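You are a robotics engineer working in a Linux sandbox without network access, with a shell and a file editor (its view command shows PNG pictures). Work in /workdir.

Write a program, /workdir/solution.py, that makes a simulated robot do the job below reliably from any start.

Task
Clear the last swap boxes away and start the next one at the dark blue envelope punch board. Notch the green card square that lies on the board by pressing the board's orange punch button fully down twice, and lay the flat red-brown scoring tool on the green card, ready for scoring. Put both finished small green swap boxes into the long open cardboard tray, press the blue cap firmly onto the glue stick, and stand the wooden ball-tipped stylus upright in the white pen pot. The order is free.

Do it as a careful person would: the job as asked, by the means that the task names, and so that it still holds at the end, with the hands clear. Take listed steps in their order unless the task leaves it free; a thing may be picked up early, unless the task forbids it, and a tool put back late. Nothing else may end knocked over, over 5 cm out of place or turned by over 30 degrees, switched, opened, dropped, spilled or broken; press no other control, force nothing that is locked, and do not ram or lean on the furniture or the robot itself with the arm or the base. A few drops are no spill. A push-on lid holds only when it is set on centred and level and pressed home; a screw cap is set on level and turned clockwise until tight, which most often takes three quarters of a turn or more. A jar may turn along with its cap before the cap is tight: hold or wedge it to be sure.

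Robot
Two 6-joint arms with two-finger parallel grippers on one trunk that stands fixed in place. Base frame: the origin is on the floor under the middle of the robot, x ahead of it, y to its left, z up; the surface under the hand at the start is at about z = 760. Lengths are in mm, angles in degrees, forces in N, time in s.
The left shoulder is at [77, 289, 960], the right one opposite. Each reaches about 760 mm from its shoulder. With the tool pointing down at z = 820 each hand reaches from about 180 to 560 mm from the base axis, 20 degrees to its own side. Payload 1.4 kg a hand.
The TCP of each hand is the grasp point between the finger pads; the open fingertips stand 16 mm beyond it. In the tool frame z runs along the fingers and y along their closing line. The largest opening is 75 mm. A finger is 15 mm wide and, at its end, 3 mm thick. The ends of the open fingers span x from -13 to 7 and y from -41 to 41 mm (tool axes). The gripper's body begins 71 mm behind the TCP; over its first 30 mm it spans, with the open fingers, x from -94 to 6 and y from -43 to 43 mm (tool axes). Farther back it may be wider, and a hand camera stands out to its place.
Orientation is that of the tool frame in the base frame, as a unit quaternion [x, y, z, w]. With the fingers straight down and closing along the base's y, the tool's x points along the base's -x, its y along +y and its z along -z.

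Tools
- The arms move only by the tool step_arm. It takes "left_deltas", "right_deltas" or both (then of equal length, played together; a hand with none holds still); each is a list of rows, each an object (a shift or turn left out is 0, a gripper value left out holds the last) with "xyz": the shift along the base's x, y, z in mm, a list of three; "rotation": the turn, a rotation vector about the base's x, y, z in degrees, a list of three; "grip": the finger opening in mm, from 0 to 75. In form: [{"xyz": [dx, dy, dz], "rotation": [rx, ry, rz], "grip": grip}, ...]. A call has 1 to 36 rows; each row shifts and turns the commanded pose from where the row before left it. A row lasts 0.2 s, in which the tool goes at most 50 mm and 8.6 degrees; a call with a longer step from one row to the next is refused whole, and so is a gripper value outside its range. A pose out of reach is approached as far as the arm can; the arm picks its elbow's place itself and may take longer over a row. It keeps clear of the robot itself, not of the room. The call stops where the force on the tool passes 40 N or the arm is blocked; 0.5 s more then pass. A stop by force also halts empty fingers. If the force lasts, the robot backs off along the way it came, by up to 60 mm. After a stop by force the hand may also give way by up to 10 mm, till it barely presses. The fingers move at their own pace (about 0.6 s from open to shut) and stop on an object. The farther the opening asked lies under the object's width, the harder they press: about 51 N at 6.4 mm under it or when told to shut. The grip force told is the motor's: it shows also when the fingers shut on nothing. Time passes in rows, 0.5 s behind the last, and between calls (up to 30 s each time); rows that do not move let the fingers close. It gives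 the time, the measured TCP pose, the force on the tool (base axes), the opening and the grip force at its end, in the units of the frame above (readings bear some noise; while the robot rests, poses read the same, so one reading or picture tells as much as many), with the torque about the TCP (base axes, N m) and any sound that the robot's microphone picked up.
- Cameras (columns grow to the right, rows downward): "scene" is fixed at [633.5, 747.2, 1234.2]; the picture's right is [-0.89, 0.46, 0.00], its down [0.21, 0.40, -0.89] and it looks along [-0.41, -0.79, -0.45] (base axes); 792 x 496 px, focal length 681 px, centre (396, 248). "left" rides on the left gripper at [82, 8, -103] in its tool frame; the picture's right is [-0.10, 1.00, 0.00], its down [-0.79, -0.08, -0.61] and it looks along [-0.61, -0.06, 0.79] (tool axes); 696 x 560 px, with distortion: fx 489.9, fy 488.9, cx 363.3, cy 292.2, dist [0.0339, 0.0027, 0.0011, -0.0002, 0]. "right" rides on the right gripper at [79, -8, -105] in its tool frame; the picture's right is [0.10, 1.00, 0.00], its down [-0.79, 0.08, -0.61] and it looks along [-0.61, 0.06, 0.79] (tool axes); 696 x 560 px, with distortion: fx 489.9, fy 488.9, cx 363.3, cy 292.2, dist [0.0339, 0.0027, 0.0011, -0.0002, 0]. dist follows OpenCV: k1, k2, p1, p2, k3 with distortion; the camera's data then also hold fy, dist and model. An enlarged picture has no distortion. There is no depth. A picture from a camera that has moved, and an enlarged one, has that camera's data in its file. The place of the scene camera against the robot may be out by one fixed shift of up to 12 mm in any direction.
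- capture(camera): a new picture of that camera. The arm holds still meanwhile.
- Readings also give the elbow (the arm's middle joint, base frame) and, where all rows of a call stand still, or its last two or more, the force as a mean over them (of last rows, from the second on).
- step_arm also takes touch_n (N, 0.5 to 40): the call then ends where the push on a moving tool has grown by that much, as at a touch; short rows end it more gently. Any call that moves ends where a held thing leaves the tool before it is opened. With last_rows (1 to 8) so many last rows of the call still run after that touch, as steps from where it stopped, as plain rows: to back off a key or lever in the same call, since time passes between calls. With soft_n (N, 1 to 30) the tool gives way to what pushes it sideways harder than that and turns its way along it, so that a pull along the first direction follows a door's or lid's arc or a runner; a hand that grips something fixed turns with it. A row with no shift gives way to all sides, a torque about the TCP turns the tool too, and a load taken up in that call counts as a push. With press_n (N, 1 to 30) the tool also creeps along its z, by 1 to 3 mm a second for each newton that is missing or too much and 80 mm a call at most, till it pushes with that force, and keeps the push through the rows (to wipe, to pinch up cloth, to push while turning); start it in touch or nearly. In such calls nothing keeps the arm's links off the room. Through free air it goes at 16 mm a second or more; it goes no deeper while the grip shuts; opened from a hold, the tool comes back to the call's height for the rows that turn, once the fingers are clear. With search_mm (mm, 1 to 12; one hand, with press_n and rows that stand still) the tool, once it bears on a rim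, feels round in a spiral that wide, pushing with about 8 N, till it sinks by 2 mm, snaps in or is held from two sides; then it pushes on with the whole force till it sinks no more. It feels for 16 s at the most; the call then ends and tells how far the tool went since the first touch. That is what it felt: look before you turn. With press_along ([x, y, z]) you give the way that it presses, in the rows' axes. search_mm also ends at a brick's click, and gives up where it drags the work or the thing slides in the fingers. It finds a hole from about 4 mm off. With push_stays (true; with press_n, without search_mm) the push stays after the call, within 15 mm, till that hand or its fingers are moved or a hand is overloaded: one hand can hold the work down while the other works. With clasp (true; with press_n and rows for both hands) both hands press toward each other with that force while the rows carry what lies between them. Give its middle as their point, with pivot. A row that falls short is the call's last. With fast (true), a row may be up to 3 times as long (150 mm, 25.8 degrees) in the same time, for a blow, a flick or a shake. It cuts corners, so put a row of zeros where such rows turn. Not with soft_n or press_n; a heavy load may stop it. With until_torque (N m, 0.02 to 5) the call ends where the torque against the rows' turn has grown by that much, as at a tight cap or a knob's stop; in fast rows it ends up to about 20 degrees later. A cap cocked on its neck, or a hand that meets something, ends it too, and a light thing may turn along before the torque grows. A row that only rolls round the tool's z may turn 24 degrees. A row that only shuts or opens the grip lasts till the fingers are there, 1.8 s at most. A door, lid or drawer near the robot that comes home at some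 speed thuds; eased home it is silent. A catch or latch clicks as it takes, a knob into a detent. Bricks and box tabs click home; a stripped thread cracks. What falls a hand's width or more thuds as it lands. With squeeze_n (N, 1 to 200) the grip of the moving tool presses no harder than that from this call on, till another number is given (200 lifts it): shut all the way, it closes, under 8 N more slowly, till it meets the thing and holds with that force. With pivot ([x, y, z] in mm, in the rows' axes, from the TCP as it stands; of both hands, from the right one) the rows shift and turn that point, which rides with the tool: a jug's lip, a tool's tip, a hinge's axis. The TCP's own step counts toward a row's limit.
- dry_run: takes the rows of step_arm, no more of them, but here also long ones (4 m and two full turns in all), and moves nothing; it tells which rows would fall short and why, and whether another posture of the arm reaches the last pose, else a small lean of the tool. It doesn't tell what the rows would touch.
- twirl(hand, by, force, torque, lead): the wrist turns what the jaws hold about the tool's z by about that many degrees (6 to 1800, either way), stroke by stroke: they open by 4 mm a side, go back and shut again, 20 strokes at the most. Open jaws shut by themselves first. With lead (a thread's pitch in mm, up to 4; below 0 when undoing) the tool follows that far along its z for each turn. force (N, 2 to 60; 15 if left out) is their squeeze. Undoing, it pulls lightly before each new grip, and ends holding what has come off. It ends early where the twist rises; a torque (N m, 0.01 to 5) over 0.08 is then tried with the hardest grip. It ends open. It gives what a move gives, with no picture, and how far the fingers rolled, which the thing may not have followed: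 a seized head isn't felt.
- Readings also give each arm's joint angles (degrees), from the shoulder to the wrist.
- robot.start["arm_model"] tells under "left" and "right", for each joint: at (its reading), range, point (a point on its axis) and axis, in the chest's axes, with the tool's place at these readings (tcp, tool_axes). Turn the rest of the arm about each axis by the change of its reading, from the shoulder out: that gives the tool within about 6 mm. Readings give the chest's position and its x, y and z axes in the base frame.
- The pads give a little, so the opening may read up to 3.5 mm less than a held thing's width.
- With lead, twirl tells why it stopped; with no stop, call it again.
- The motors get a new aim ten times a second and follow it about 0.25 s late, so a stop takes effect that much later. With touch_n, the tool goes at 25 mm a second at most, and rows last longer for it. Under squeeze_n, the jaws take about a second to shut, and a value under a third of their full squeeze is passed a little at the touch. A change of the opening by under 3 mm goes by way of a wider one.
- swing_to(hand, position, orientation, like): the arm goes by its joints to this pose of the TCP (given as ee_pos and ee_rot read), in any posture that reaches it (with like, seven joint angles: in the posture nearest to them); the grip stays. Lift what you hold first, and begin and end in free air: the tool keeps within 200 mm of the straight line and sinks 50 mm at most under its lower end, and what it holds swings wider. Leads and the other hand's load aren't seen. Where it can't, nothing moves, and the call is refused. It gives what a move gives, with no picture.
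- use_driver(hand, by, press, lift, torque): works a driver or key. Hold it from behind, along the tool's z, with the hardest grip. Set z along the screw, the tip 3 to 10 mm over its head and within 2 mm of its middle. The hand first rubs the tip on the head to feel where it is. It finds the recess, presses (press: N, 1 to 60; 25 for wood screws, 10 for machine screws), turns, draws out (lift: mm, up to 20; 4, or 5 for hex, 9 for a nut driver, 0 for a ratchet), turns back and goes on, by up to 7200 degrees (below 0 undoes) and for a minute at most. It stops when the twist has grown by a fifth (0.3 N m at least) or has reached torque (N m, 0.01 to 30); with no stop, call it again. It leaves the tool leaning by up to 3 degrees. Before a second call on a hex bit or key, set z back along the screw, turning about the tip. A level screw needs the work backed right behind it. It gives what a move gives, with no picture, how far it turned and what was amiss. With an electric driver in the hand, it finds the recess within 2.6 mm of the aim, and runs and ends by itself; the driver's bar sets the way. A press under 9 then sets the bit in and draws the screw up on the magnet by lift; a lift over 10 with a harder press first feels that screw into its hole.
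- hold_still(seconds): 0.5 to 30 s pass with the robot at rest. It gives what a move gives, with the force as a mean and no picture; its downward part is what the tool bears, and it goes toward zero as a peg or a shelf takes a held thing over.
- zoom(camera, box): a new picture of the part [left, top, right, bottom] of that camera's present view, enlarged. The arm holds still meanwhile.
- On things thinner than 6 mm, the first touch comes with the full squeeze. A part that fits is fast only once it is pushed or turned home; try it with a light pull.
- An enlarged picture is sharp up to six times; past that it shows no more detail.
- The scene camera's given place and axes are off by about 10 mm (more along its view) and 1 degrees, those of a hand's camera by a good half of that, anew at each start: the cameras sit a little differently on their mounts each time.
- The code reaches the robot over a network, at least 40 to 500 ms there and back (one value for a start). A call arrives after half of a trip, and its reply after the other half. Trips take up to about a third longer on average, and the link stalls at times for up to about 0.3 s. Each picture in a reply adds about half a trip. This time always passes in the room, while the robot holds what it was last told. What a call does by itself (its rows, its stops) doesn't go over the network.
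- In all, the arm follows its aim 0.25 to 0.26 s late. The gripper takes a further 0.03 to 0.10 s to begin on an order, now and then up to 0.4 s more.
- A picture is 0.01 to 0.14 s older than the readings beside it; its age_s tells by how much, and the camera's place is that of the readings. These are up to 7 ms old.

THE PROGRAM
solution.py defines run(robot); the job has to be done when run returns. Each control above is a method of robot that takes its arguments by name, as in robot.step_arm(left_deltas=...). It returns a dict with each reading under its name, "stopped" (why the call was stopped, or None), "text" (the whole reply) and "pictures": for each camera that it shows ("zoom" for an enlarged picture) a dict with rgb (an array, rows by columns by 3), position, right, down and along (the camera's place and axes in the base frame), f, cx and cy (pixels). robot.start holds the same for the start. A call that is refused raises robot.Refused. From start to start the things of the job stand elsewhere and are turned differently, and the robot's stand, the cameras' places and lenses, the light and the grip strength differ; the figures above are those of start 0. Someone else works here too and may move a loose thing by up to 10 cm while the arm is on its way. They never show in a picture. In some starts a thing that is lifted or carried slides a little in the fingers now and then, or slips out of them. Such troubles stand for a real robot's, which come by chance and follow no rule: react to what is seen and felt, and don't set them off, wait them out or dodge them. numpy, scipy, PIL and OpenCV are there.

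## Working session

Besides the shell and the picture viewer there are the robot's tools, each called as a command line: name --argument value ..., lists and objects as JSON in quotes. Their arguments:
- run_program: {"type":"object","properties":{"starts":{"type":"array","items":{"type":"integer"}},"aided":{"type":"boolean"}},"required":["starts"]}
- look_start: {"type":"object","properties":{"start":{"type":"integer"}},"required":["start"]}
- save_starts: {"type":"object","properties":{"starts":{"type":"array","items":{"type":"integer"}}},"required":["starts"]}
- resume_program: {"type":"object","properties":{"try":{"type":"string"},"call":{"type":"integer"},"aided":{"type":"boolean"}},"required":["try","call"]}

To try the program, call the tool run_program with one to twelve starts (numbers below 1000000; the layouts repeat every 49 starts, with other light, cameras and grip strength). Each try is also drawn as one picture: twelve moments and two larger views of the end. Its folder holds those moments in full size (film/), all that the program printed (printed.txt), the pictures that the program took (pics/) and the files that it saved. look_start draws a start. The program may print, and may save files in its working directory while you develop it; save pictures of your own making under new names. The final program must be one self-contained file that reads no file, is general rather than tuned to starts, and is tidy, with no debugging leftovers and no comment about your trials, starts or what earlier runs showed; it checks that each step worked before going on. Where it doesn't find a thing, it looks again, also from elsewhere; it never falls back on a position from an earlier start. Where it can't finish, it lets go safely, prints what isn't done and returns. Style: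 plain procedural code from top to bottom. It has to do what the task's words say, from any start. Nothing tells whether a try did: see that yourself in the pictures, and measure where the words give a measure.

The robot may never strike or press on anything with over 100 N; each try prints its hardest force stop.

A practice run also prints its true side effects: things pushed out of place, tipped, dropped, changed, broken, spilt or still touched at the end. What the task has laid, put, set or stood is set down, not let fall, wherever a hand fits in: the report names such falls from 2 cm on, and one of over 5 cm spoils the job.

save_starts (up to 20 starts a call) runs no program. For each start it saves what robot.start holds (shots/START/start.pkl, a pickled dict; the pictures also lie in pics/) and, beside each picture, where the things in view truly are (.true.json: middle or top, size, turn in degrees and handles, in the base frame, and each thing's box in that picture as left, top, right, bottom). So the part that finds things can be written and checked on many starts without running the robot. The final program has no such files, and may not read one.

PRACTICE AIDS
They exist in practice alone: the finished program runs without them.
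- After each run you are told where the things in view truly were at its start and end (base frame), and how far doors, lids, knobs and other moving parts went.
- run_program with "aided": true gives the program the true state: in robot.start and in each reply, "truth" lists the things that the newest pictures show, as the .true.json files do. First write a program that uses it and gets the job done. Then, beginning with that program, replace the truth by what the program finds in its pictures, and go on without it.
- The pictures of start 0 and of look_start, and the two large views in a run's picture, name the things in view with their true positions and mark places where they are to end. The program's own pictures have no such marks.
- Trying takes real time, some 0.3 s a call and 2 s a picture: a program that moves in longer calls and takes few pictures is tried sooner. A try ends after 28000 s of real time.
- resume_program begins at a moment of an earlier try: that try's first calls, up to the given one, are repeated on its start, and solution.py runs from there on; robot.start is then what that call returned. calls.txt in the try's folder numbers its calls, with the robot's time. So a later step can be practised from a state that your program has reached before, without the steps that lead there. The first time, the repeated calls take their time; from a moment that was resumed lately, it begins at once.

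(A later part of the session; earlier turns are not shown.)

```bash
cd /workdir && cat dev/core.py
```

```text
from types import SimpleNamespace

import cv2
import numpy as np
from scipy.optimize import least_squares
from scipy.spatial.transform import Rotation

TABLE = 760.0
CARD_TOP, CARD_SIDE = TABLE + 8.7, 104.35
HANDS = ("left", "right")
JOINTS = [0, 1, 3, 4, 5, 6]
UP = np.array([0.0, 0.0, 1.0])
EMPTY = np.zeros((0, 4))


class Trouble(Exception):
    """A step did not work."""


# ---------------------------------------------------------------- geometry

def turn(rotvec):
    return Rotation.from_rotvec(rotvec, degrees=True).as_matrix()


def rotvec(matrix):
    return Rotation.from_matrix(matrix).as_rotvec(degrees=True)


def heading(yaw):
    a = np.radians(yaw)
    return np.stack([np.cos(a), np.sin(a), 0 * a], -1)


def bearing(vector):
    return np.degrees(np.arctan2(vector[..., 1], vector[..., 0]))


def wrap(angle, period=360.0):
    return (angle + period / 2) % period - period / 2


def attitude(yaw, tilt, roll=0.0):
    """Tool axes with the fingers leaning by tilt from straight down toward yaw, and by roll to the side of it."""
    angles = np.stack(np.broadcast_arrays(yaw, roll, 180.0 - tilt), -1)
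    return Rotation.from_euler("ZXY", angles.reshape(-1, 3), degrees=True).as_matrix().reshape(angles.shape + (3,))


def apply(matrix, vector):
    return np.einsum("...ij,...j->...i", matrix, vector)


def combinations(*values):
    return [grid.ravel() for grid in np.meshgrid(*values)]


def circle(radius, z, count=36):
    return radius * heading(np.arange(count) * 360 / count) + z * UP


def rectangle(length, width, z, step=1000.0):
    """Points round a level rectangle: its corners, and more at about that step."""
    corners = np.array([(1, 1, 1), (-1, 1, 1), (-1, -1, 1), (1, -1, 1), (1, 1, 1)]) * [length / 2, width / 2, z]
    return np.vstack([np.linspace(a, b, int(np.linalg.norm(b - a) / step) + 1, endpoint=False) for a, b in zip(corners, corners[1:])])


# ---------------------------------------------------------------- arm model

def make_arm(start, hand):
    model, chest = start["arm_model"][hand], np.array(start["chest position"])
    axes = np.array(model["axis"])[JOINTS]
    arm = SimpleNamespace(
        hand=hand, zero=np.array(model["at"])[JOINTS], limits=np.array(model["range"])[JOINTS],
        points=np.array(model["point"])[JOINTS] + chest, axes=axes / np.linalg.norm(axes, axis=1)[:, None],
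        tcp=np.array(model["tcp"]) + chest, tool=Rotation.from_matrix(np.array(model["tool_axes"]).T).as_matrix(),
        offsets=np.zeros(6), mount=np.zeros(6), foot=np.zeros(6), slack=np.zeros(6), lead=np.zeros(6), load=EMPTY,
        parked=False)
    place, axes = read_pose(start, hand)
    picture = start["pictures"][hand]
    arm.eye = axes.T @ (picture["position"] - place)
    arm.eye_axes = axes.T @ picture_axes(picture)
    arm.lens, arm.size = picture_lens(picture), np.array(picture["rgb"].shape[1::-1])
    return arm


SAG = np.array([0, 0.0008, 0.0015, 0.006, 0.006, 0])
BACKLASH = np.array([0.15, 0, 0, 0.05, 0.05, 0.04])
STIFFNESS = np.array([80.0, 80.0, 80.0, 10.0, 10.0, 10.0])
FRICTION = np.array([0.18, 0.6, 0.45, 0.32, 0.32, 0.35]) + BACKLASH
MOST_LEAD = np.array([0.4, 1.0, 0.9, 0.5, 0.5, 0.5])


def forward(arm, q):
    """TCP, tool axes, joint points and joint axes for joint angles q (one set or many)."""
    rot, shift, points, axes = np.broadcast_to(np.eye(3), q.shape[:-1] + (3, 3)), 0.0, [], []
    for j in range(6):
        points.append(rot @ arm.points[j] + shift)
        axes.append(rot @ arm.axes[j])
        rot = rot @ turn((q[..., j:j + 1] - arm.zero[j]) * arm.axes[j])
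        shift = points[j] - rot @ arm.points[j]
    return rot @ arm.tcp + shift, rot @ arm.tool, np.stack(points, -2), np.stack(axes, -2)


def inverse(arm, place, axes, seed=None):
    """Joint angles for tool poses, and how far they fall short."""
    if seed is None:
        out = bearing(place - apply(axes, np.array([44.0, 0, 167])) - arm.points[0])
        roll = wrap(bearing(axes[..., 1]) - 90 - out)
        sign = arm.axes[0][2]
        seed = np.stack(np.broadcast_arrays(sign * out, 30.0, 80.0, 50.0, 90.0, -sign * roll), -1)
    q = np.clip(seed, *arm.limits.T)
    for _ in range(16):
        tcp, tool, points, pivots = forward(arm, q)
        miss = np.concatenate([place - tcp, 3 * rotvec(axes @ np.swapaxes(tool, -1, -2))], -1)
        rate = np.concatenate([np.radians(np.cross(pivots, tcp[..., None, :] - points)), 3 * pivots], -1)
        step = np.linalg.solve(rate @ np.swapaxes(rate, -1, -2) + 0.01 * np.eye(6), apply(rate, miss)[..., None])[..., 0]
        q = np.clip(q + step / np.maximum(1, np.abs(step).max(-1, keepdims=True) / 20), *arm.limits.T)
        if np.abs(step).max() < 0.001:
            break
    return q, np.linalg.norm(miss, axis=-1)


def joint_errors(arm, q):
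    """True minus read joint angles: the calibrated offsets and the wrist's sag under the hand."""
    tcp, tool, points, axes = forward(arm, q)
    lever = np.cross((tcp + apply(tool, np.array([-40.0, 0, -110])))[..., None, :] - points, -UP)
    return arm.offsets + SAG * (lever * axes).sum(-1)


def read_pose(readings, hand):
    return np.array(readings[hand + "_ee_pos"]), Rotation.from_quat(readings[hand + "_ee_rot"]).as_matrix()


def read_joints(readings, hand):
    return np.array(readings[hand + "_joint angles"])[JOINTS]


def corrected(arm, q, slack, place, axes):
    """Where a frame that rides on the hand, read at this place with these axes, truly is."""
    read_tcp, read_tool = forward(arm, q)[:2]
    tcp, tool = forward(arm, q - slack + joint_errors(arm, q))[:2]
    change, lean = tool @ np.swapaxes(read_tool, -1, -2), turn(arm.foot[3:])
    return arm.points[0] + arm.foot[:3] + (tcp + apply(change, place - read_tcp) - arm.points[0]) @ lean.T, lean @ change @ axes


def true_pose(arm, q):
    return corrected(arm, q, 0.0, *forward(arm, q)[:2])


def hand_pose(job, arm):
    return corrected(arm, read_joints(job.now, arm.hand), arm.slack, *read_pose(job.now, arm.hand))


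def joints_now(job, arm):
    return inverse(arm, *read_pose(job.now, arm.hand), read_joints(job.now, arm.hand))[0] - arm.slack


def joints_for(arm, place, axes, seed=None):
    """Readings at which the hand is truly at this pose, and how far that falls short."""
    lean = turn(arm.foot[3:])
    place, axes = arm.points[0] + (place - arm.points[0] - arm.foot[:3]) @ lean, lean.T @ axes
    q = inverse(arm, place, axes, seed)[0]
    errors = joint_errors(arm, q)
    shifted = SimpleNamespace(**{**vars(arm), "limits": arm.limits + arm.offsets[:, None]})
    q, short = inverse(shifted, place, axes, q)
    return q - errors, short


# ---------------------------------------------------------------- room for the hand

BODY = np.array([(x, y, -88, 25) for x in (-14, -44, -74) for y in (-24, 24)]
                + [(-44, 0, -135, 40), (-44, 0, -190, 55), (25, 0, -120, 12), (55, 0, -118, 14), (88, 0, -114, 27)], float)
FINGER_BALLS = np.array([(-3, 2, 7, 6), (-4, 3, -7, 9), (-17, 3, -8, 7), (-9, 5, -25, 13), (-29, 5, -26, 10),
                         (-5, 8, -46, 13), (-28, 8, -46, 16), (-51, 8, -47, 11),
                         (-5, 12, -62, 13), (-35, 12, -62, 13), (-66, 12, -60, 14), (-88, 10, -60, 11)], float)
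STAND, MAST = np.array([153.0, 420.0, 847.0]), (0.0, 0.0, 40.0, 2000.0)
STAND_BALLS = np.array([(x, side * y, z, radius) for side in (-1, 1) for x, y, z, radius in (
    (-76, 31, -53, 46), (-3, 51, -68, 27), (-3, 30, -18, 27), (101, 0, -118, 21), (-44, 0, -135, 65))], float)
KEEP_OFF = np.array([[0, 0, 38, 0, 10, 0], [0, 0, 8, 0, 10, 0]])
HOVER = 60.0
RIMS = {"tray": (rectangle(197, 127, 28, 10), 2), "pot": (circle(39, 98, 24), 2)}
BULKS = {"tray": RIMS["tray"], "pot": ([108 * UP], 42), "stick": ([88 * UP], 14), "cap": ([29 * UP], 14),
         "box": (rectangle(36, 18, 20), 12), "button": ([22 * UP], 24), "card": ([6 * UP], 90),
         "tool": (np.linspace((-48, 0, 6), (48, 0, 6), 7), 9), "stylus": (np.linspace((-50, 0, 9), (50, 0, 9), 9), 5)}


def kind_of(name):
    return name.split()[-1]


def obstacles(job, arm, at):
    """What is in the hand's way, as upright cylinders: x, y, radius, top.

    Of the thing at which it is to work only a rim counts, nor does the board under it; the other arm will have made room.
    """
    posts = [MAST] + [(*one.points[0][:2], 55.0, 1010.0) for one in job.arms.values()] + job.clutter
    on_board = at and job.things[at].place[2] > CARD_TOP - 2
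    for name, thing in job.things.items():
        tops, radius = RIMS.get(name, ([], 0)) if name == at or name == "card" and on_board else BULKS[kind_of(name)]
        posts += [(x, y, radius, z) for x, y, z in placed(np.reshape(tops, (-1, 3)), thing)]
    if not at:
        place, axes, points, _ = forward(other_arm(job, arm), read_joints(job.now, other_arm(job, arm).hand))
        parts = np.vstack([np.linspace(points[2], points[3], 5), place + BODY[:, :3] @ axes.T, place])
        posts += [(x, y, 50.0, 2000.0) for x, y, _ in parts]
    return np.array(posts)


def other_arm(job, arm):
    return job.arms["left" if arm.hand == "right" else "right"]


def nearest_arm(job, thing):
    return min(job.arms.values(), key=lambda arm: np.linalg.norm(thing.place - arm.points[0]))


def placed(points, thing):
    return thing.place + points @ turn(thing.yaw * UP).T


def clearance(job, arm, places, axes, opening, at=None):
    """How far the hand and its load stay from the table and the known things.

    Where it works at a thing, that thing does not count, and the fingers may touch the table.
    """
    load = EMPTY if at else arm.load
    balls = np.vstack([BODY, FINGER_BALLS, FINGER_BALLS * [1, -1, 1, 1], load])
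    slides = np.repeat([0, 0.5, -0.5, 0], [len(BODY), len(FINGER_BALLS), len(FINGER_BALLS), len(load)])
    middles = places[:, None] + np.einsum("nij,bj->nbi", axes, balls[:, :3])
    middles += slides[:, None] * (np.reshape(opening, (-1, 1)) * axes[:, :, 1])[:, None]
    gaps = np.full(middles.shape[:2], np.inf)
    xs, ys, zs = np.moveaxis(middles, -1, 0).copy()
    posts = obstacles(job, arm, at)
    beyond = np.maximum(middles.min((0, 1))[:2] - posts[:, :2], posts[:, :2] - middles.max((0, 1))[:2]).max(1)
    for x, y, radius, top in posts[beyond < posts[:, 2] + 60]:
        near = (np.abs(xs - x) < radius + 90) & (np.abs(ys - y) < radius + 90) & (zs < top + 90)
        aside, above = np.hypot(xs[near] - x, ys[near] - y) - radius, zs[near] - top
        gaps[near] = np.minimum(gaps[near], np.hypot(aside.clip(0), above.clip(0)) + np.maximum(aside, above).clip(None, 0))
    low = len(BODY) if at else len(balls)
    gaps[:, :low] = np.minimum(gaps[:, :low], middles[:, :low, 2] - TABLE - 5)
    return (gaps - balls[:, 3]).min(1)


def off_stand(arm, q):
    """How far the hand is from where the robot halts it before its own stand."""
    places, axes = forward(arm, q)[:2]
    middles = places[:, None] + np.einsum("nij,bj->nbi", axes, STAND_BALLS[:, :3])
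    return (np.linalg.norm(np.maximum(np.abs(middles) - STAND, 0), axis=-1) - STAND_BALLS[:, 3]).min(1)


YAW, TILT, ROLL, ASIDE, OPENING, LIKING = range(3, 9)


def make_ways(place, yaw, tilt, roll, aside, opening, liking):
    """Ways to work at a thing, as rows: the TCP and attitude in its frame, a shift to the side, the opening, a liking."""
    return np.stack(np.broadcast_arrays(*np.moveaxis(place, -1, 0), yaw, tilt, roll, aside, opening, liking), -1)


def stance(thing, ways):
    place = placed(ways[..., :3] + ways[..., ASIDE, None] * heading(ways[..., YAW] + 90), thing)
    return place, attitude(thing.yaw + ways[..., YAW], ways[..., TILT], ways[..., ROLL])


def perch(place, axes, hover):
    """Above a place of work and drawn back from it, so that the hand camera has it in view."""
    return place + hover * UP - axes[..., 2] * [60, 60, 0]


def joint_room(arm, places, axes):
    """The joint readings for these poses, and how far they stay from the joints' ends and the robot's stand."""
    q, short = joints_for(arm, places, axes)
    spare = np.minimum(q - arm.limits[:, 0] - KEEP_OFF[0], arm.limits[:, 1] - q - KEEP_OFF[1]).min(1)
    return q, np.minimum(np.where(short < 0.5, 1.5 * spare, -1), 1.5 * off_stand(arm, q) - 4)


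def rate(job, arm, name, ways, hover):
    """Score ways to work at a thing by the room that they leave the hand and the joints; -inf where one will not do."""
    rows, back = np.unique(ways.reshape(-1, ways.shape[-1]).round(1), axis=0, return_inverse=True)
    places, axes = stance(job.things[name], rows)
    room, ease = np.minimum(clearance(job, arm, places, axes, rows[:, OPENING], name), 15), np.zeros(len(rows))
    for halts in (places + hover * UP, perch(places, axes, hover), places):
        live = np.flatnonzero(room > 1)
        if len(live):
            q, spare = joint_room(arm, halts[live], axes[live])
            room[live] = np.minimum(room[live], spare)
            ease[live] = -np.abs(q - [0, 0, 100, 0, 90, 0]) @ [0, 0, 0.03, 0, 0.05, 0.02]
    scores = np.where(room > 1, np.minimum(room, 5 + 0.4 * room) + ease - np.abs(rows[:, TILT:OPENING]) @ [0.06, 0.5, 0.35] + rows[:, LIKING], -np.inf)
    return scores[back.ravel()].reshape(ways.shape[:-1])


# ---------------------------------------------------------------- moving

def send(job, arm, rows, **options):
    before, arm.parked = read_joints(job.now, arm.hand), False
    job.now = job.robot.step_arm(**{arm.hand + "_deltas": rows}, **options)
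    arm.slack = np.clip(arm.slack + read_joints(job.now, arm.hand) - before, -BACKLASH, BACKLASH)
    job.heard += job.now["text"].partition("heard:")[2]
    return job.now["stopped"]


def drive(job, arm, aims, grip=None, rest=0, **options):
    """Command a list of joint angles, and keep track of how far the command leads the arm."""
    places, axes = forward(arm, np.vstack([joints_now(job, arm) + arm.lead, aims]))[:2]
    rows = []
    for shift, spin in zip(np.diff(places, axis=0), rotvec(axes[1:] @ np.swapaxes(axes[:-1], 1, 2))):
        parts = int(max(np.linalg.norm(shift) / 45, np.linalg.norm(spin) / 8)) + 1
        rows += [{"xyz": (shift / parts).tolist(), "rotation": (spin / parts).tolist()} for _ in range(parts)]
    if grip is not None:
        rows[0]["grip"] = float(grip)
    rows += [{}] * rest
    for first in range(0, len(rows), 36):
        stopped = send(job, arm, rows[first:first + 36], **options)
        if stopped or "out of reach" in job.now["text"] or "commanded pose is now" in job.now["text"]:
            arm.lead = np.zeros(6)
            raise Trouble(stopped or "the arm fell short of its aim")
    arm.lead = aims[-1] - joints_now(job, arm)


def follow(job, arm, path, **options):
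    """Drive freely through a list of joint readings, leading the command by what friction holds back.

    A lead that is left beyond what friction explains is an error of the reckoning, and is dropped.
    """
    lags = [np.clip(arm.lead, -FRICTION, FRICTION)]
    for step in np.diff(np.vstack([joints_now(job, arm), path]), axis=0):
        lags.append(np.clip(lags[-1] + 2 * step, -FRICTION, FRICTION))
< truncated lines 326-380 >
...tart, share = joints_now(job, arm), np.linspace(0, 1, 41)[:, None]
    bounds = np.min([start, end, arm.limits[:, 0] + 8], 0), np.max([start, end, arm.limits[:, 1] - 8], 0)
    arc, opening = np.minimum(1, 5 * np.minimum(share, 1 - share)), max(job.now[arm.hand + "_opening"], options.get("grip", 0))
    best, most = None, -np.inf
    for rise, unfold in ((0, 0), (4, 0), (8, 0), (0, 12), (14, 0), (0, 25), (22, 0), (12, 25), (32, 0)):
        along = share if rise < 8 else np.clip(1.25 * share - 0.125, 0, 1)
        bulge = rise * np.array([0, -1, -0.3, 1, 0, 0]) + unfold * np.array([0, 0.6, -1, 0.4, 0, 0])
        path = np.clip(start + along * (end - start) + arc * bulge, *bounds)
        room = np.minimum(clearance(job, arm, *true_pose(arm, path), opening), 3 * off_stand(arm, path) + 5)
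        spare = (room - np.minimum(22, np.minimum(room[0] - 3 + 80 * share, room[-1] + 77 - 80 * share)[:, 0])).min()
        if spare > most + 1:
            best, most = path, spare
        if spare >= 0:
            break
    if most < -20:
        raise Trouble("there is no free way for the hand")
    follow(job, arm, paced(arm, best), **options)


def line(job, arm, place, axes=None, pace=20.0, **options):
    """Go to a true pose in a straight line."""
    here, now = hand_pose(job, arm)
    spin = np.zeros(3) if axes is None else rotvec(axes @ now.T)
    share = eased(row_count(max(np.linalg.norm(place - here), 5 * np.linalg.norm(spin)), pace))
    seed = np.tile(read_joints(job.now, arm.hand), (len(share), 1))
    path = joints_for(arm, here + share * (place - here), turn(share * spin) @ now, seed)[0]
    follow(job, arm, path, **options)


def lift(job, arm, height, **options):
    """Go straight up, leaning the fingers outward where the arm would else be stretched."""
    place, axes = hand_pose(job, arm)
    leans = turn(np.outer(np.arange(0, 25, 3), heading(bearing(place - arm.points[0]) - 90))) @ axes
    q = joints_for(arm, np.tile(place + height * UP, (len(leans), 1)), leans)[0]
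    line(job, arm, place + height * UP, leans[np.argmax(q[:, 2] > 44)], **options)


def sink(job, arm, place, beyond=0.0, step=4.0):
    """Go down to a true place, or up to so far beyond it, in short steps that make up for straying, till the hand bears on something.

    Gives the height over the place at which it ends.
    """
    radius, place = np.linalg.norm((place - arm.points[0])[:2]), place - beyond * UP
    across = np.cross(UP, heading(bearing(place - arm.points[0]))) * arm.axes[0][2]
    miss, lag = place - hand_pose(job, arm)[0], 0.0
    for _ in range(40):
        borne, early = job.now[arm.hand + "_wrist_force"][2], -miss[2] > beyond + 3
        if miss[2] > -1.5 or lag > np.interp(borne, [3, 3.1, 6], [15, 5, 1]) + 3.5 * early:
            break
        stuck = np.sign(miss @ across) * FRICTION[0] - np.clip(arm.lead[0], -FRICTION[0], FRICTION[0])
        nudge = 0.6 * np.radians(stuck) * radius * across * (abs(miss @ across) > 0.0012 * radius)
        drop, before = min(-miss[2], step), miss[2]
        push(job, arm, np.r_[0.7 * miss[:2], -drop] + nudge, rest=1)
        miss = place - hand_pose(job, arm)[0]
        lag = max(0.0, lag + drop - (miss[2] - before) - 0.5)
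    return -miss[2] - beyond


def park(job, arm):
    side = np.sign(arm.points[0][1])
    if not arm.parked:
        swing(job, arm, arm.points[0] * [1, 1, 0] + 250 * heading(60 * side) + 990 * UP, attitude(60.0 * side, 0.0))
    arm.parked = True


def take_turn(job, arm):
    """Clear the other arm out of the way of this one."""
    park(job, other_arm(job, arm))
    job.busy = arm
    return arm


def note(job, arm, *more):
    p,R=hand_pose(job,arm); n=job.now; h=arm.hand
    snd=[l for l in n['text'].split('\n') if l.startswith('heard')]
    print('%.0f'%n['time'],h[0],*more,p,'F',np.array(n.get(h+'_mean force',n[h+'_wrist_force'])),'o',n[h+'_opening'],(n['stopped'] or '')[:70],*snd,file=job.out)


# ---------------------------------------------------------------- pictures

def picture_axes(picture):
    return Rotation.from_matrix(np.column_stack([picture["right"], picture["down"], picture["along"]])).as_matrix()


def picture_lens(picture):
    return np.array([[picture["f"], 0, picture["cx"]], [0, picture.get("fy", picture["f"]), picture["cy"]], [0, 0, 1]])


def make_view(picture, arm, readings):
    """A picture without lens distortion, with its colours as logarithmic ratios."""
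    lens, rgb = picture_lens(picture), np.ascontiguousarray(picture["rgb"])
    if picture.get("dist") is not None:
        rgb = cv2.undistort(rgb, lens, np.array(picture["dist"], float))
    logs = np.log(cv2.GaussianBlur(rgb.astype(np.float32), (0, 0), 0.8) + 4)
    view = SimpleNamespace(rgb=rgb, lens=lens, light=logs[..., 1], red=logs[..., 0] - logs[..., 1],
                           blue=logs[..., 2] - logs[..., 1], arm=arm,
                           read=(np.array(picture["position"], float), picture_axes(picture)))
    view.place, view.axes = view.read
    view.free = np.pad(np.ones(np.subtract(rgb.shape[:2], 8), np.uint8), 4)
    if arm:
        view.q, view.slack = read_joints(readings, arm.hand), arm.slack
        view.opening, view.load = readings[arm.hand + "_opening"], arm.load
        locate_view(view)
    return view


FINGER = [np.array(part, float) for part in (
    [(4, -1, 19), (4, 4, 19), (-9, -1, 19), (-9, 4, 19), (8, -1, -8), (8, 8, -8), (-16, -1, -8), (-16, 8, -8)],
    [(8, -1, -8), (8, 8, -8), (-16, -1, -8), (-16, 8, -8), (9, -1, -72), (9, 26, -52), (9, 29, -72), (-50, -1, -72)])]
SPHERE = np.vstack([circle(np.sqrt(1 - z ** 2), z, 12) for z in (-0.95, -0.55, 0, 0.55, 0.95)])
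RAIL = np.array([(x, y, z) for x in (-94, 9) for y in (-75, 75) for z in (-64, -100)], float)


def hand_pixels(view, points, mount):
    """Where points given in the tool frame show in that hand's camera."""
    arm = view.arm
    eye = SimpleNamespace(lens=view.lens, place=arm.eye + arm.eye_axes @ mount[:3], axes=arm.eye_axes @ turn(mount[3:]))
    return project(eye, points)


def locate_view(view):
    """Give a hand camera's view its true place, and mark what the gripper and its load hide."""
    place, axes = corrected(view.arm, view.q, view.slack, *view.read)
    view.place, view.axes = place + axes @ view.arm.mount[:3], axes @ turn(view.arm.mount[3:])
    view.free = np.pad(np.ones(np.subtract(view.rgb.shape[:2], 12), np.uint8), 6)
    load = [np.vstack([ball[:3] + 1.1 * ball[3] * SPHERE for ball in view.load])] if len(view.load) else []
    for part in [(part + [0, view.opening / 2, 0]) * [1, side, 1] for part in FINGER for side in (-1, 1)] + [RAIL] + load:
        pixels = np.clip(hand_pixels(view, part, view.arm.mount), -2e4, 2e4).astype(np.int32)
        cv2.fillConvexPoly(view.free, cv2.convexHull(pixels), 0)
    view.free = cv2.erode(view.free, np.ones((7, 7), np.uint8))


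def snap(job, arm):
    return make_view(job.robot.capture(camera=arm.hand)["pictures"][arm.hand], arm, job.now)


def enlarged(job, arm, target, size):
    """An enlarged picture from the hand, of so many mm to either side of a target."""
    place, axes = hand_pose(job, arm)
    half = int(arm.lens[0, 0] * size / np.linalg.norm(target - place - axes @ arm.eye))
    middle = hand_pixels(SimpleNamespace(arm=arm, lens=arm.lens), (target - place) @ axes, arm.mount)
    middle = np.clip(middle, half, arm.size - half).astype(int)
    picture = job.robot.zoom(camera=arm.hand, box=[*(middle - half).tolist(), *(middle + half).tolist()])["pictures"]["zoom"]
    return make_view(picture, arm, job.now)


def sample(image, pixels):
    return cv2.remap(image.astype(np.float32), pixels.astype(np.float32), None, cv2.INTER_LINEAR, borderMode=cv2.BORDER_REPLICATE)


def project(view, points):
    seen = (points - view.place) @ (view.axes @ view.lens.T)
    return seen[..., :2] / np.maximum(seen[..., 2:], 1e-3)


def on_level(view, pixels, z):
    """Where the rays through these pixels meet the level z."""
    rays = np.concatenate([pixels, np.ones_like(pixels[..., :1])], -1) @ np.linalg.inv(view.lens).T @ view.axes.T
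    return view.place + rays * (z - view.place[2]) / np.minimum(rays[..., 2:], -1e-3)


def blobs(mask, least=30):
    """The outlines of a mask's patches."""
    found = cv2.findContours(mask.astype(np.uint8), cv2.RETR_EXTERNAL, cv2.CHAIN_APPROX_NONE)[0]
    return [outline[:, 0] for outline in found if cv2.contourArea(outline) >= least]


def in_the_clear(view, pixels, margin=3):
    clear = cv2.erode(view.free, np.ones((2 * margin + 1,) * 2, np.uint8))
    return clear[pixels[:, 1], pixels[:, 0]] > 0


# ---------------------------------------------------------------- calibration

def card_outline(view):
    """The outline of the largest green patch that might be the card, or None."""
    best, most = None, 4500.0
    for outline in blobs((view.red < -0.4) & (view.blue < 0.12) & (view.free > 0), 400):
        flat = on_level(view, outline * 1.0, CARD_TOP)
        area = cv2.contourArea(flat[:, :2].astype(np.float32))
        if most < area < 17000 and np.linalg.norm(flat.mean(0)[:2]) < 700:
            best, most = outline, area
    return best


def card_sighting(view):
    """The green card's middle and yaw by this view, and for each side the pixels of the ends of its visible part; or None."""
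    best = card_outline(view)
    if best is None:
        return None
    outward = np.roll(best, -4, 0) - np.roll(best, 4, 0)
    outward = outward[:, ::-1] * [-1, 1] / np.maximum(1, np.linalg.norm(outward, axis=1))[:, None]
    rgb = sample(view.rgb, best[:, None] + outward[:, None] * np.linspace(-5, 5, 41)[:, None])
    green = rgb[..., 1] - rgb[..., 0]
    inside, outside = green[:, :6].mean(1), green[:, -6:].mean(1)
    share = ((green - outside[:, None]) / np.maximum(inside - outside, 1)[:, None]).clip(0, 1).mean(1)
    edge = best + outward * (10.25 * share[:, None] - 5.125)
    flat = on_level(view, edge, CARD_TOP)
    run = np.roll(flat, -4, 0) - np.roll(flat, 4, 0)
    plain = (rgb[:, -6:, 2].mean(1) > 0.9 * rgb[:, -6:, 1].mean(1)) & in_the_clear(view, best, 5)
    plain &= np.roll(plain, 4) & np.roll(plain, -4)
    if plain.sum() < 100:
        return None
    yaw = bearing(heading(4 * bearing(run[plain])).sum(0)) / 4
    normals, ends = heading(yaw + np.arange(0, 360, 90)), []
    for normal in normals:
        out = flat @ normal
        side = edge[plain & (out > out.max() - 9) & (np.abs(run @ normal) < 0.3 * np.linalg.norm(run, axis=1))]
        if len(side) < 12:
            return None
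        along, middle = cv2.fitLine(side.astype(np.float32), cv2.DIST_HUBER, 0.5, 0.01, 0.001).reshape(2, 2)
        ends.append(middle + np.outer(np.percentile((side - middle) @ along, [8, 92]), along))
    outs = (on_level(view, np.array(ends), CARD_TOP).mean(1) * normals).sum(1)
    if np.abs(np.log((outs[:2] + outs[2:]) / CARD_SIDE)).max() > 0.25:
        return None
    return SimpleNamespace(view=view, ends=ends, middle=outs @ normals / 2 + CARD_TOP * UP, yaw=yaw)


def card_sightings(views):
    """The sightings of the card in these views, placed by the latest calibration."""
    for view in views:
        locate_view(view)
    return list(filter(None, map(card_sighting, views)))


SPREAD = np.array([0.001, 0.4, 0.5, 3.0, 3.0, 3.5, 3.5, 3.5, 3.5, 0.35, 0.35, 0.35, 4.0, 1.0, 3.0, 0.15, 0.2, 0.3])
SIDE_SPREAD = 0.3
SHIFT_SIGMA, SHAPE_SIGMA = 0.5, 0.2


def set_errors(arm, x):
    """Joint offsets, camera mount and foot pose; the foot takes up the wrist's offsets, as the TCP reads about true."""
    side = np.sign(arm.points[0][1])
    arm.offsets, arm.mount = x[:6], x[6:12]
    arm.foot = x[12:] + [3.7 * x[3], 0, -4.0, 0.22 * side, -0.8, -0.3 * side * x[4]]


def calibrate(sightings):
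    """Fit the arms' joint offsets, camera mounts and feet to each arm's sightings of the card."""
    arms, every = [seen[0].view.arm for seen in sightings], sum(sightings, [])
    spread = np.r_[np.tile(SPREAD, len(arms)), 30, 30, 20, SIDE_SPREAD]
    yaw = bearing(heading(4 * np.array([one.yaw for one in every])).sum(0)) / 4
    guess = np.r_[np.median([one.middle for one in every], 0)[:2], yaw, CARD_SIDE]

    def misses(x):
        card_x, card_y, yaw, side = guess + (x * spread)[-4:]
        out = []
        for arm, own, seen in zip(arms, (x * spread)[:-4].reshape(len(arms), -1), sightings):
            set_errors(arm, own)
            places, axes = corrected(arm, *map(np.array, zip(*[(one.view.q, one.view.slack, *one.view.read) for one in seen])))
            for one, place, rot in zip(seen, places + axes @ own[6:9], axes @ turn(own[9:12])):
                flat = on_level(SimpleNamespace(lens=one.view.lens, place=place, axes=rot), np.array(one.ends), CARD_TOP)
                normals = heading(yaw + 90 * (np.arange(4) + np.round((one.yaw - yaw) / 90)))
                miss = apply(flat - [card_x, card_y, 0], normals) - side / 2
                shift = (miss[:2] - miss[2:]).mean(1) / 2
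                out += [shift / SHIFT_SIGMA, (miss - np.r_[shift, -shift][:, None]).ravel() / SHAPE_SIGMA]
        return np.concatenate(out)

    x = np.zeros(len(spread))
    for scale in (30.0, 2.0):
        x = least_squares(lambda x: np.r_[np.arcsinh(misses(x) / scale) * scale, x], x, max_nfev=25).x
    print('cal', guess + (x * spread)[-4:], np.sqrt(np.mean(misses(x) ** 2)), [len(seen) for seen in sightings])
    for arm, own in zip(arms, (x * spread)[:-4].reshape(len(arms), -1)):
        set_errors(arm, own)


GAZE = (0.0, 16.0)


def stations(job, arm, target, distances, gaze=GAZE):
    """Free hand poses whose camera has a target at these distances, so many degrees beside and above its picture's middle."""
    yaw, tilt, distance = combinations(np.arange(-100, 101, 20.0), np.arange(-30, 41, 10.0), distances)
    axes = attitude(bearing(target - arm.points[0]) + yaw, tilt)
    ray = arm.eye_axes @ turn([gaze[1], gaze[0], 0])[:, 2]
    places = target - apply(axes, arm.eye + np.outer(distance, ray))
    q, spare = joint_room(arm, places, axes)
    behind = np.array([max(target[0] - 70, STAND[0] + 20), 0, target[2]])
    over_stand = np.cross(places + axes @ arm.eye - behind, STAND + 12 - behind)[:, 1] < 0
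    good = (spare > 5) & (clearance(job, arm, places, axes, 75) > 22) & (np.abs(q[:, 4] - 90) < 45) & over_stand
    if not good.any():
        raise Trouble("the hand has no room to look")
    return [values[good] for values in (places, axes, q, yaw, tilt, distance)]


def card_stations(job, arm, card, been, count):
    """Hand poses that see the card, with joint angles as unlike each other's and those that have been as can be."""
    places, axes, q = stations(job, arm, card, np.arange(240, 400, 35.0), (0.0, 9.0))[:3]
    chosen = []
    for _ in range(count):
        chosen.append(np.argmax(np.linalg.norm(q[:, None] - np.array(been), axis=2).min(1)))
        been.append(q[chosen[-1]])
    return [(places[i], axes[i]) for i in sorted(chosen, key=lambda i: q[i, 5])]
```

```bash
cd /workdir && cat dev/sight.py
```

```text
from core import *

# ---------------------------------------------------------------- finding things in pictures


def ramp(values, low, high):
    return np.clip((values - low) / (high - low), 0, 1)


TONES = {
    "light": lambda view: 3 * view.light,
    "green": lambda view: ramp(view.red, -0.2, -0.6),
    "blue": lambda view: ramp(view.blue, 0.18, 0.38) * ramp(view.red, 0.25, 0.1),
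    "orange": lambda view: ramp(view.blue, -0.5, -0.9) * ramp(view.red, 0.15, 0.3),
    "rust": lambda view: ramp(view.red, 0.34, 0.54) * ramp(np.abs(view.blue + 0.42), 0.38, 0.22),
    "wood": lambda view: ramp(view.red - view.blue, 0.3, 0.5) * ramp(view.red - view.blue, 1.15, 0.95) * ramp(view.red, 0.55, 0.45),
    "grey": lambda view: ramp(np.abs(view.red) + np.abs(view.blue), 0.6, 0.35),
    "white": lambda view: ramp(np.abs(view.red) + np.abs(view.blue), 0.55, 0.2) * ramp(view.light, 4.3, 4.7),
    "board": lambda view: ramp(view.blue - view.red, 0.05, 0.15) * ramp(view.light, 4.9, 4.6),
    "gaudy": lambda view: ((view.blue < np.where(view.light > 5.3, -0.4, -0.75)) | (view.blue > 0.28)
                           | (np.abs(view.red - 0.55) < 0.28) & (view.blue > -0.1)),
}
PATCH, EDGE, LINE = range(3)
CAP_SEAT = 60.0


def outline(points):
    """Probes x, y, z and inward heading round an anticlockwise outline."""
    return np.column_stack([points, bearing(np.roll(points, -1, 0) - np.roll(points, 1, 0)) + 90])


def rings(radius, *heights, count=20):
    return np.vstack([outline(circle(radius, z, count)) for z in heights])


def frames(length, width, step, *heights):
    return np.vstack([outline(rectangle(length, width, z, step)) for z in heights])


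def spindle(along, half_widths, z):
    """Probes round a shape that is symmetric about its long axis."""
    x = np.r_[np.arange(along[0], along[-1], 5.0), along[-1]]
    side = np.column_stack([x, -np.interp(x, along, half_widths), z + 0 * x])
    return outline(np.vstack([side, side[::-1] * [1, -1, 1]]))


def spots(x, y, z, inward=0.0):
    return np.column_stack(combinations(x, y, z, inward))


def shape(period, level, least, *traits):
    """A thing's looks: the turn after which it looks the same, its foot's height if that is fixed, the least score, its traits.

    A trait is a tone, whether that fills a PATCH, ends at an EDGE or changes along a LINE, and probes for where.
    """
    radius = max(np.hypot(*probes[:, :2].T).max() for _, _, probes in traits)
    return SimpleNamespace(period=period, level=level, least=least, traits=traits, radius=radius, notch=np.degrees(5 / radius))


SHAPES = {
    "card": shape(90, CARD_TOP, 0.38,
                  ("green", PATCH, spots([-35, 0, 35], [-35, 0, 35], 0)),
                  ("green", EDGE, frames(CARD_SIDE, CARD_SIDE, 12, 0))),
    "button": shape(0, CARD_TOP, 0.38,
                    ("orange", PATCH, rings(8, 24, count=8)),
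                    ("orange", EDGE, np.vstack([rings(13.5, 24), rings(22.5, 10)]))),
    "tray": shape(180, TABLE, 0.45,
                  ("wood", PATCH, frames(180, 110, 60, 4)),
                  ("light", LINE, np.vstack([frames(200, 130, 14, 28), frames(194, 124, 14, 28)]))),
    "pot": shape(0, TABLE, 0.22,
                 ("white", EDGE, rings(41, 96, count=32)),
                 ("white", EDGE, rings(41, 2, count=32))),
    "stick": shape(0, None, 0.33,
                   ("blue", EDGE, rings(12, 0)),
                   ("blue", EDGE, rings(12, 52)),
                   ("grey", PATCH, rings(12, 28, count=8))),
    "cap": shape(0, None, 0.45,
                 ("blue", PATCH, rings(8, 4, 28, count=8)),
                 ("blue", EDGE, rings(12.7, 0, 28))),
    "box": shape(180, None, 0.4,
                 ("green", PATCH, spots([-22, -15, 15, 22], [-12, 0, 12], 19)),
                 ("green", EDGE, frames(54, 36, 6, 0, 19)),
                 ("white", EDGE, rings(11, 19))),
    "tool": shape(360, None, 0.6,
                  ("rust", PATCH, spots(np.arange(-50, 41, 10), 0, 5)),
                  ("rust", EDGE, spindle([-56, -48, 0, 30, 56], [4, 7.5, 9, 6.5, 1], 3))),
    "stylus": shape(360, None, 0.57,
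                    ("wood", PATCH, spots([15, 24, 33], 0, 4.5)),
                    ("grey", PATCH, spots([-1, 2, 5], [-2, 2], 4.5)),
                    ("grey", PATCH, spots([42, 46, 50], [-1, 0, 1], 4.5)),
                    ("wood", PATCH, spots([-48, -36, -24, -12], 0, 4.5)),
                    ("light", EDGE, spots(-4, [-2, 0, 2], 4.5, 180.0)),
                    ("light", EDGE, spots(8, [-2, 0, 2], 4.5)),
                    *[("light", EDGE, spots(along, -side * half, 4.5, side * 90.0)) for side in (-1, 1)
                      for along, half in ((np.arange(-51, -6, 4), 3.7), (np.arange(11, 36, 4), 4.0))]),
}


def level_grid(reach, step):
    """Points at that step, out to a reach in x and y."""
    counts = (np.broadcast_to(reach, 2) / step).round()
    return step * np.stack(np.meshgrid(*[np.arange(-n, n + 1) for n in counts], 0, indexing="ij"), -1)[:, :, 0]


def chart(views, tone, form, grid, step):
    """A tone as the views show it on a level grid; for edges and lines, its slope as a complex number."""
    total, weight = np.zeros(grid.shape[:2], np.complex64), np.zeros(grid.shape[:2], np.float32)
    for view in views:
        shown = np.nonzero(sample(view.free, project(view, grid[::8, ::8])))
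        if len(shown[0]) == 0:
            continue
        part = tuple(slice(max(0, 8 * cells.min() - 10), 8 * cells.max() + 11) for cells in shown)
        pixels = project(view, grid[part]).astype(np.float32)
        free, values = sample(view.free, pixels), sample(TONES[tone](view), pixels)
        if form != PATCH:
            blur = 0.9 + 0.6 * step
            rise_x, rise_y = np.gradient(5 * blur * cv2.GaussianBlur(values, (0, 0), blur / step), step)
            values = ((rise_x + 1j * rise_y) / np.sqrt(1 + rise_x ** 2 + rise_y ** 2)) ** form
            free = ramp(cv2.GaussianBlur(free, (0, 0), blur / step), 0.9, 1)
        free *= (400 ** 2 / sum((grid[part][..., k] - view.place[k]) ** 2 for k in range(3)).astype(np.float32)) ** 2.5
        total[part] += values * free
        weight[part] += free
    return (total if form != PATCH else total.real) / np.maximum(weight, 0.1)


def best_match(views, look, middle, reach, yaws, step, taken=()):
    """The place within reach of a middle, and the yaw, at which a shape fits the views best; its score is the traits' harmonic mean."""
    rim = int(look.radius / step) + 3
    grid = middle + level_grid(np.add(reach, rim * step), step)
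    allowed = np.pad(np.ones(np.subtract(grid.shape[:2], 2 * rim), bool), rim)
    for place in taken:
        allowed &= np.linalg.norm((grid - place)[..., :2], axis=-1) > 25
    needs = {(tone, form, z) for tone, form, probes in look.traits for z in probes[:, 2]}
    charts = {(tone, form, z): chart(views, tone, form, grid + z * UP, step) for tone, form, z in needs}
    best = SimpleNamespace(place=middle, yaw=0.0, score=0.1)
    for yaw in yaws:
        cells, misfit = np.flatnonzero(allowed), 0.0
        for tone, form, probes in look.traits:
            shifts = (probes[:, :3] @ turn(yaw * UP).T / step).round().astype(int) @ [grid.shape[1], 1, 0]
            spins = np.exp(-1j * form * np.radians(probes[:, 3] + yaw)).tolist()
            fit = sum(charts[tone, form, z].take(cells + shift) * spin for shift, z, spin in zip(shifts, probes[:, 2], spins))
            misfit = misfit + len(probes) / np.maximum(fit.real, 0.001) / len(look.traits)
            cells, misfit = cells[misfit < 1 / best.score], misfit[misfit < 1 / best.score]
        if len(cells):
            best = SimpleNamespace(place=grid.reshape(-1, 3)[cells[misfit.argmin()]], yaw=yaw, score=1 / misfit.min())
    return best


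def ground(job, views, thing, radius):
    """The height of what a thing stands on: the table, a pale mat, the tray's floor or the board."""
    ring = thing.place + circle(min(radius, 30) + 10, 0)[None]
    shares = [chart(views, tone, PATCH, ring, 1).mean() for tone in ("wood", "white", "board")]
    return TABLE + 4 * max(np.argmax(shares), "tray" in job.things and in_tray(job, thing))


def in_tray(job, thing):
    tray = job.things["tray"]
    return (np.abs((thing.place - tray.place) @ turn(tray.yaw * UP))[:2] < [90, 60]).all()


def on_the_stick(job, views):
    """The cap, if it shows on top of the stick."""
    cap = best_match(views, SHAPES["cap"], job.things["stick"].place + CAP_SEAT * UP, 6, [0.0], 1.0)
    return cap if cap.score > 0.3 else None


def in_the_pot(job, views):
    """The pot, if a steep view of its whole mouth shows a streak of the stylus's wood in it."""
    pot, grid = job.things["pot"], level_grid(36, 1.0)
    mouth, inside = pot.place + 98 * UP, np.linalg.norm(grid, axis=-1) < 30
    for view in views:
        pixels, distance = project(view, mouth + grid), np.linalg.norm(view.place - mouth)
        if distance < min(450, 1.55 * (view.place - mouth)[2]) and sample(view.free, pixels)[inside].min() == 1:
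            warmth = cv2.blur(sample(view.red - view.blue, pixels), (5, 5))[inside]
            if np.percentile(warmth, 98) - np.median(warmth) > 0.33:
                return pot
    return None


LOOKALIKES = {"first box": "second box", "second box": "first box", "cap": "stick"}


def find(job, views, name, middle=(430, 0), reach=(290, 660)):
    """The best match for a thing within reach of a middle and away from what looks like it, or None."""
    look, known = SHAPES[kind_of(name)], job.things
    if name == "cap" and "stick" in known and (cap := on_the_stick(job, views)):
        return cap
    if name == "button" and "card" in known:
        middle, reach = known["card"].place, 110
    taken = [known[LOOKALIKES[name]].place] if LOOKALIKES.get(name) in known else []
    yaws = np.arange(0, look.period or 1, look.notch)
    thing = best_match(views, look, np.r_[middle[:2], look.level or TABLE + 3], reach, yaws, 2.0, taken)
    least = look.least * (0.75 if np.linalg.norm(thing.place[:2] - middle[:2]) < 10 else 1)
    if thing.score > 0.7 * least:
        thing.place[2] = look.level or ground(job, views, thing, look.radius)
        thing = best_match(views, look, thing.place, 5, thing.yaw + look.notch * np.linspace(-1, 1, 11 if look.period else 1), 0.5)
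    if thing.score > least:
        return SimpleNamespace(place=thing.place, yaw=thing.yaw if look.period else 0.0, score=thing.score)
    return in_the_pot(job, views) if name == "stylus" and "pot" in known else None


GAUDY_WITHIN = {"card": 220, "tray": 130, "box": 60, "cap": 50, "stick": 70}


def find_clutter(job, views):
    """Posts where a broad and brightly coloured top shows, such as a punch's lever, that is none of the job's things."""
    grid = level_grid((264, 600), 4.0) + [414, 0, TABLE + 52]
    solid = chart(views, "gaudy", PATCH, grid, 4) > 0.4
    for name, thing in job.things.items():
        solid &= np.linalg.norm((grid - thing.place)[..., :2], axis=-1) > GAUDY_WITHIN.get(kind_of(name), -1)
    solid = solid.astype(np.uint8)
    for step, size in ((cv2.MORPH_OPEN, 2), (cv2.MORPH_CLOSE, 5), (cv2.MORPH_DILATE, 3)):
        solid = cv2.morphologyEx(solid, step, np.ones((size, size)))
    patches = [outline for outline in blobs(solid, 0) if cv2.contourArea(outline) > 70]
    solid = cv2.drawContours(0 * solid, patches, -1, 1, cv2.FILLED)
    return [(x, y, 12.0, TABLE + 64) for x, y, _ in grid[::3, ::3][solid[::3, ::3] > 0]]


# ---------------------------------------------------------------- looking round

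NAMES = ("card", "button", "tray", "pot", "stick", "cap", "first box", "second box", "tool", "stylus")
SURVEY = ((185, 0), (230, 55), (370, 35), (510, 25), (490, -5), (370, -15))


def look_at(job, arm, target, distance, twist=0.0):
    """A picture of a target from above, from about that distance and turned by about that twist."""
    take_turn(job, arm)
    gaze = job.held.gaze if arm.load.size else GAZE
    places, axes, _, yaw, tilt, far = stations(job, arm, target, distance + np.arange(-90, 31, 30), gaze)
    best = np.argmin(np.abs(yaw - twist) + np.abs(tilt + 5) + 0.3 * np.abs(far - distance))
    swing(job, arm, places[best], axes[best], rest=1, **({} if arm.load.size else {"grip": 75}))
    return snap(job, arm)


def take_stock(job, views):
    """Note where the views show each thing to be."""
    job.things = {}
    for name in NAMES:
        thing = None if job.held and job.held.name == name else find(job, views, name)
        if thing:
            job.things[name] = thing
    job.clutter = find_clutter(job, views)


def look_round(job, twist=0.0):
    """Pictures from each hand in turn of the table on its side."""
    for arm in sorted(job.arms.values(), key=lambda arm: arm is not job.busy):
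        for radius, inward in SURVEY:
            target = arm.points[0] * [1, 1, 0] + radius * heading(-np.sign(arm.points[0][1]) * inward) + TABLE * UP
            yield look_at(job, arm, target, 390, twist)


def survey(job, twist=0.0):
    """Find all things anew; if the stylus lies nowhere, look into the pot as well."""
    take_stock(job, list(look_round(job, twist)))
    pot = job.things.get("pot")
    if pot and "stylus" not in job.things and not job.held:
        if in_the_pot(job, [look_at(job, nearest_arm(job, pot), pot.place + 98 * UP, 280, twist)]):
            job.things["stylus"] = pot
    note(job, job.busy, "survey", *["\n      %s %s %.0f %.2f" % (n, t.place, t.yaw, t.score) for n, t in job.things.items()], len(job.clutter))


def locate(job, *names):
    """Make sure that the places of these things are known; gives the first."""
    for twist in (0.0, 40.0, -40.0):
        if not all(name in job.things for name in names):
            survey(job, twist)
    for name in names:
        if name not in job.things:
            raise Trouble(f"the {name} cannot be found")
    return job.things[names[0]]


def alike(one, other):
    return np.linalg.norm(one.place - other.place) < 15 and abs(wrap(one.yaw - other.yaw)) < 10


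def sighted(job, view, name):
    """Whether a view shows a thing about where it was; wherever near there it shows, that place is noted."""
    old, period = job.things[name], SHAPES[kind_of(name)].period
    close, wide = (find(job, [view], name, old.place, reach) for reach in (6, 130))
    thing = wide if wide and not (close and close.score > 0.85 * wide.score) else close
    note(job, view.arm, "sighted", name, *((thing.place, thing.place - old.place, "%.0f %.2f" % (wrap(thing.yaw - old.yaw), thing.score)) if thing else ["NO"]))
    if thing:
        thing.yaw = old.yaw + (period and wrap(thing.yaw - old.yaw, period))
        job.things[name] = thing
    return bool(thing) and alike(old, thing)


def look_for(job, arm, name):
    """Look at a thing from above till a view bears out its last place, and round the table if none does."""
    for twist in (0.0, 50.0, -50.0):
        thing = locate(job, name)
        middle = thing.place + (70 * UP if thing is job.things.get("pot") else BULKS[kind_of(name)][0][0] * UP / 2)
        if name == "tray":
            twist = wrap(twist / 2 + thing.yaw + 90 - bearing(thing.place - arm.points[0]), 180)
        if sighted(job, look_at(job, arm, middle, 320 + SHAPES[kind_of(name)].radius, twist), name):
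            break
    else:
        del job.things[name]
    return locate(job, name)


def still_there(job, arm, name):
    """Whether a thing is about where it was; if so, the hand ends as it stood."""
    old, pose, opening = job.things[name], hand_pose(job, arm), job.now[arm.hand + "_opening"]
    if sighted(job, snap(job, arm), name):
        return True
    if not alike(old, look_for(job, arm, name)):
        return False
    swing(job, take_turn(job, arm), *pose, grip=opening, rest=1)
    return True
```

```bash
cd /workdir && sed -n 322,384p dev/core.py
```

```text
    """
    lags = [np.clip(arm.lead, -FRICTION, FRICTION)]
    for step in np.diff(np.vstack([joints_now(job, arm), path]), axis=0):
        lags.append(np.clip(lags[-1] + 2 * step, -FRICTION, FRICTION))
    drive(job, arm, path + lags[1:], **options)
    arm.lead = np.clip(arm.lead, -MOST_LEAD, MOST_LEAD)


def push(job, arm, shift, pace=5.0, **options):
    """Shift the commanded pose, whether or not the hand can follow."""
    aim = joints_now(job, arm) + arm.lead
    place, axes = forward(arm, aim)[:2]
    count = int(np.linalg.norm(shift) / pace) + 1
    places = place + np.arange(1, count + 1)[:, None] / count * shift
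    drive(job, arm, inverse(arm, places, np.tile(axes, (count, 1, 1)), np.tile(aim, (count, 1)))[0], **options)


def bear(job, arm, force, rows=4, **options):
    """Command the joints as far beyond where they stand as it takes to press with this force."""
    q = joints_now(job, arm)
    tcp, _, points, axes = forward(arm, q)
    lead = np.degrees(np.cross(axes, tcp - points) @ force / 1000 / STIFFNESS)
    drive(job, arm, q + np.linspace(arm.lead, lead, rows + 1)[1:], **options)


def set_grip(job, arm, opening, **options):
    aim = joints_now(job, arm) + arm.lead
    stopped = send(job, arm, [{"grip": float(opening)}, {}], **options)
    arm.lead = np.zeros(6) if stopped else aim - joints_now(job, arm)
    if stopped:
        raise Trouble(stopped)


def eased(count):
    """Shares of a way for count rows, with a gentle start and end."""
    speed = np.minimum(1, np.minimum(np.arange(1, count + 1), np.arange(count, 0, -1)) / 2.5)
    return np.cumsum(speed)[:, None] / speed.sum()


def row_count(length, pace):
    return int(np.ceil(length / pace + 1.6)) if length > 0.4 * pace else 1


def paced(arm, path, pace=32.0):
    """A path of joint readings, cut into rows of a length that the arm can follow."""
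    places, axes = forward(arm, path)[:2]
    steps = np.maximum(np.linalg.norm(np.diff(places, axis=0), axis=1),
                       5 * np.linalg.norm(rotvec(axes[1:] @ np.swapaxes(axes[:-1], 1, 2)), axis=1))
    way = np.r_[0, np.cumsum(steps + 1e-6)]
    shares = eased(row_count(way[-1], pace))[:, 0]
    return np.column_stack([np.interp(shares * way[-1], way, angles) for angles in path.T])


def swing(job, arm, place, axes, **options):
    """Go to a true pose by the joints, in an arc that is high enough to clear what stands on the table."""
    end, short = joints_for(arm, place, axes)
    if short > 2:
        raise Trouble("out of reach")
    start, share = joints_now(job, arm), np.linspace(0, 1, 41)[:, None]
    bounds = np.min([start, end, arm.limits[:, 0] + 8], 0), np.max([start, end, arm.limits[:, 1] - 8], 0)
    arc, opening = np.minimum(1, 5 * np.minimum(share, 1 - share)), max(job.now[arm.hand + "_opening"], options.get("grip", 0))
    best, most = None, -np.inf
    for rise, unfold in ((0, 0), (4, 0), (8, 0), (0, 12), (14, 0), (0, 25), (22, 0), (12, 25), (32, 0)):
```

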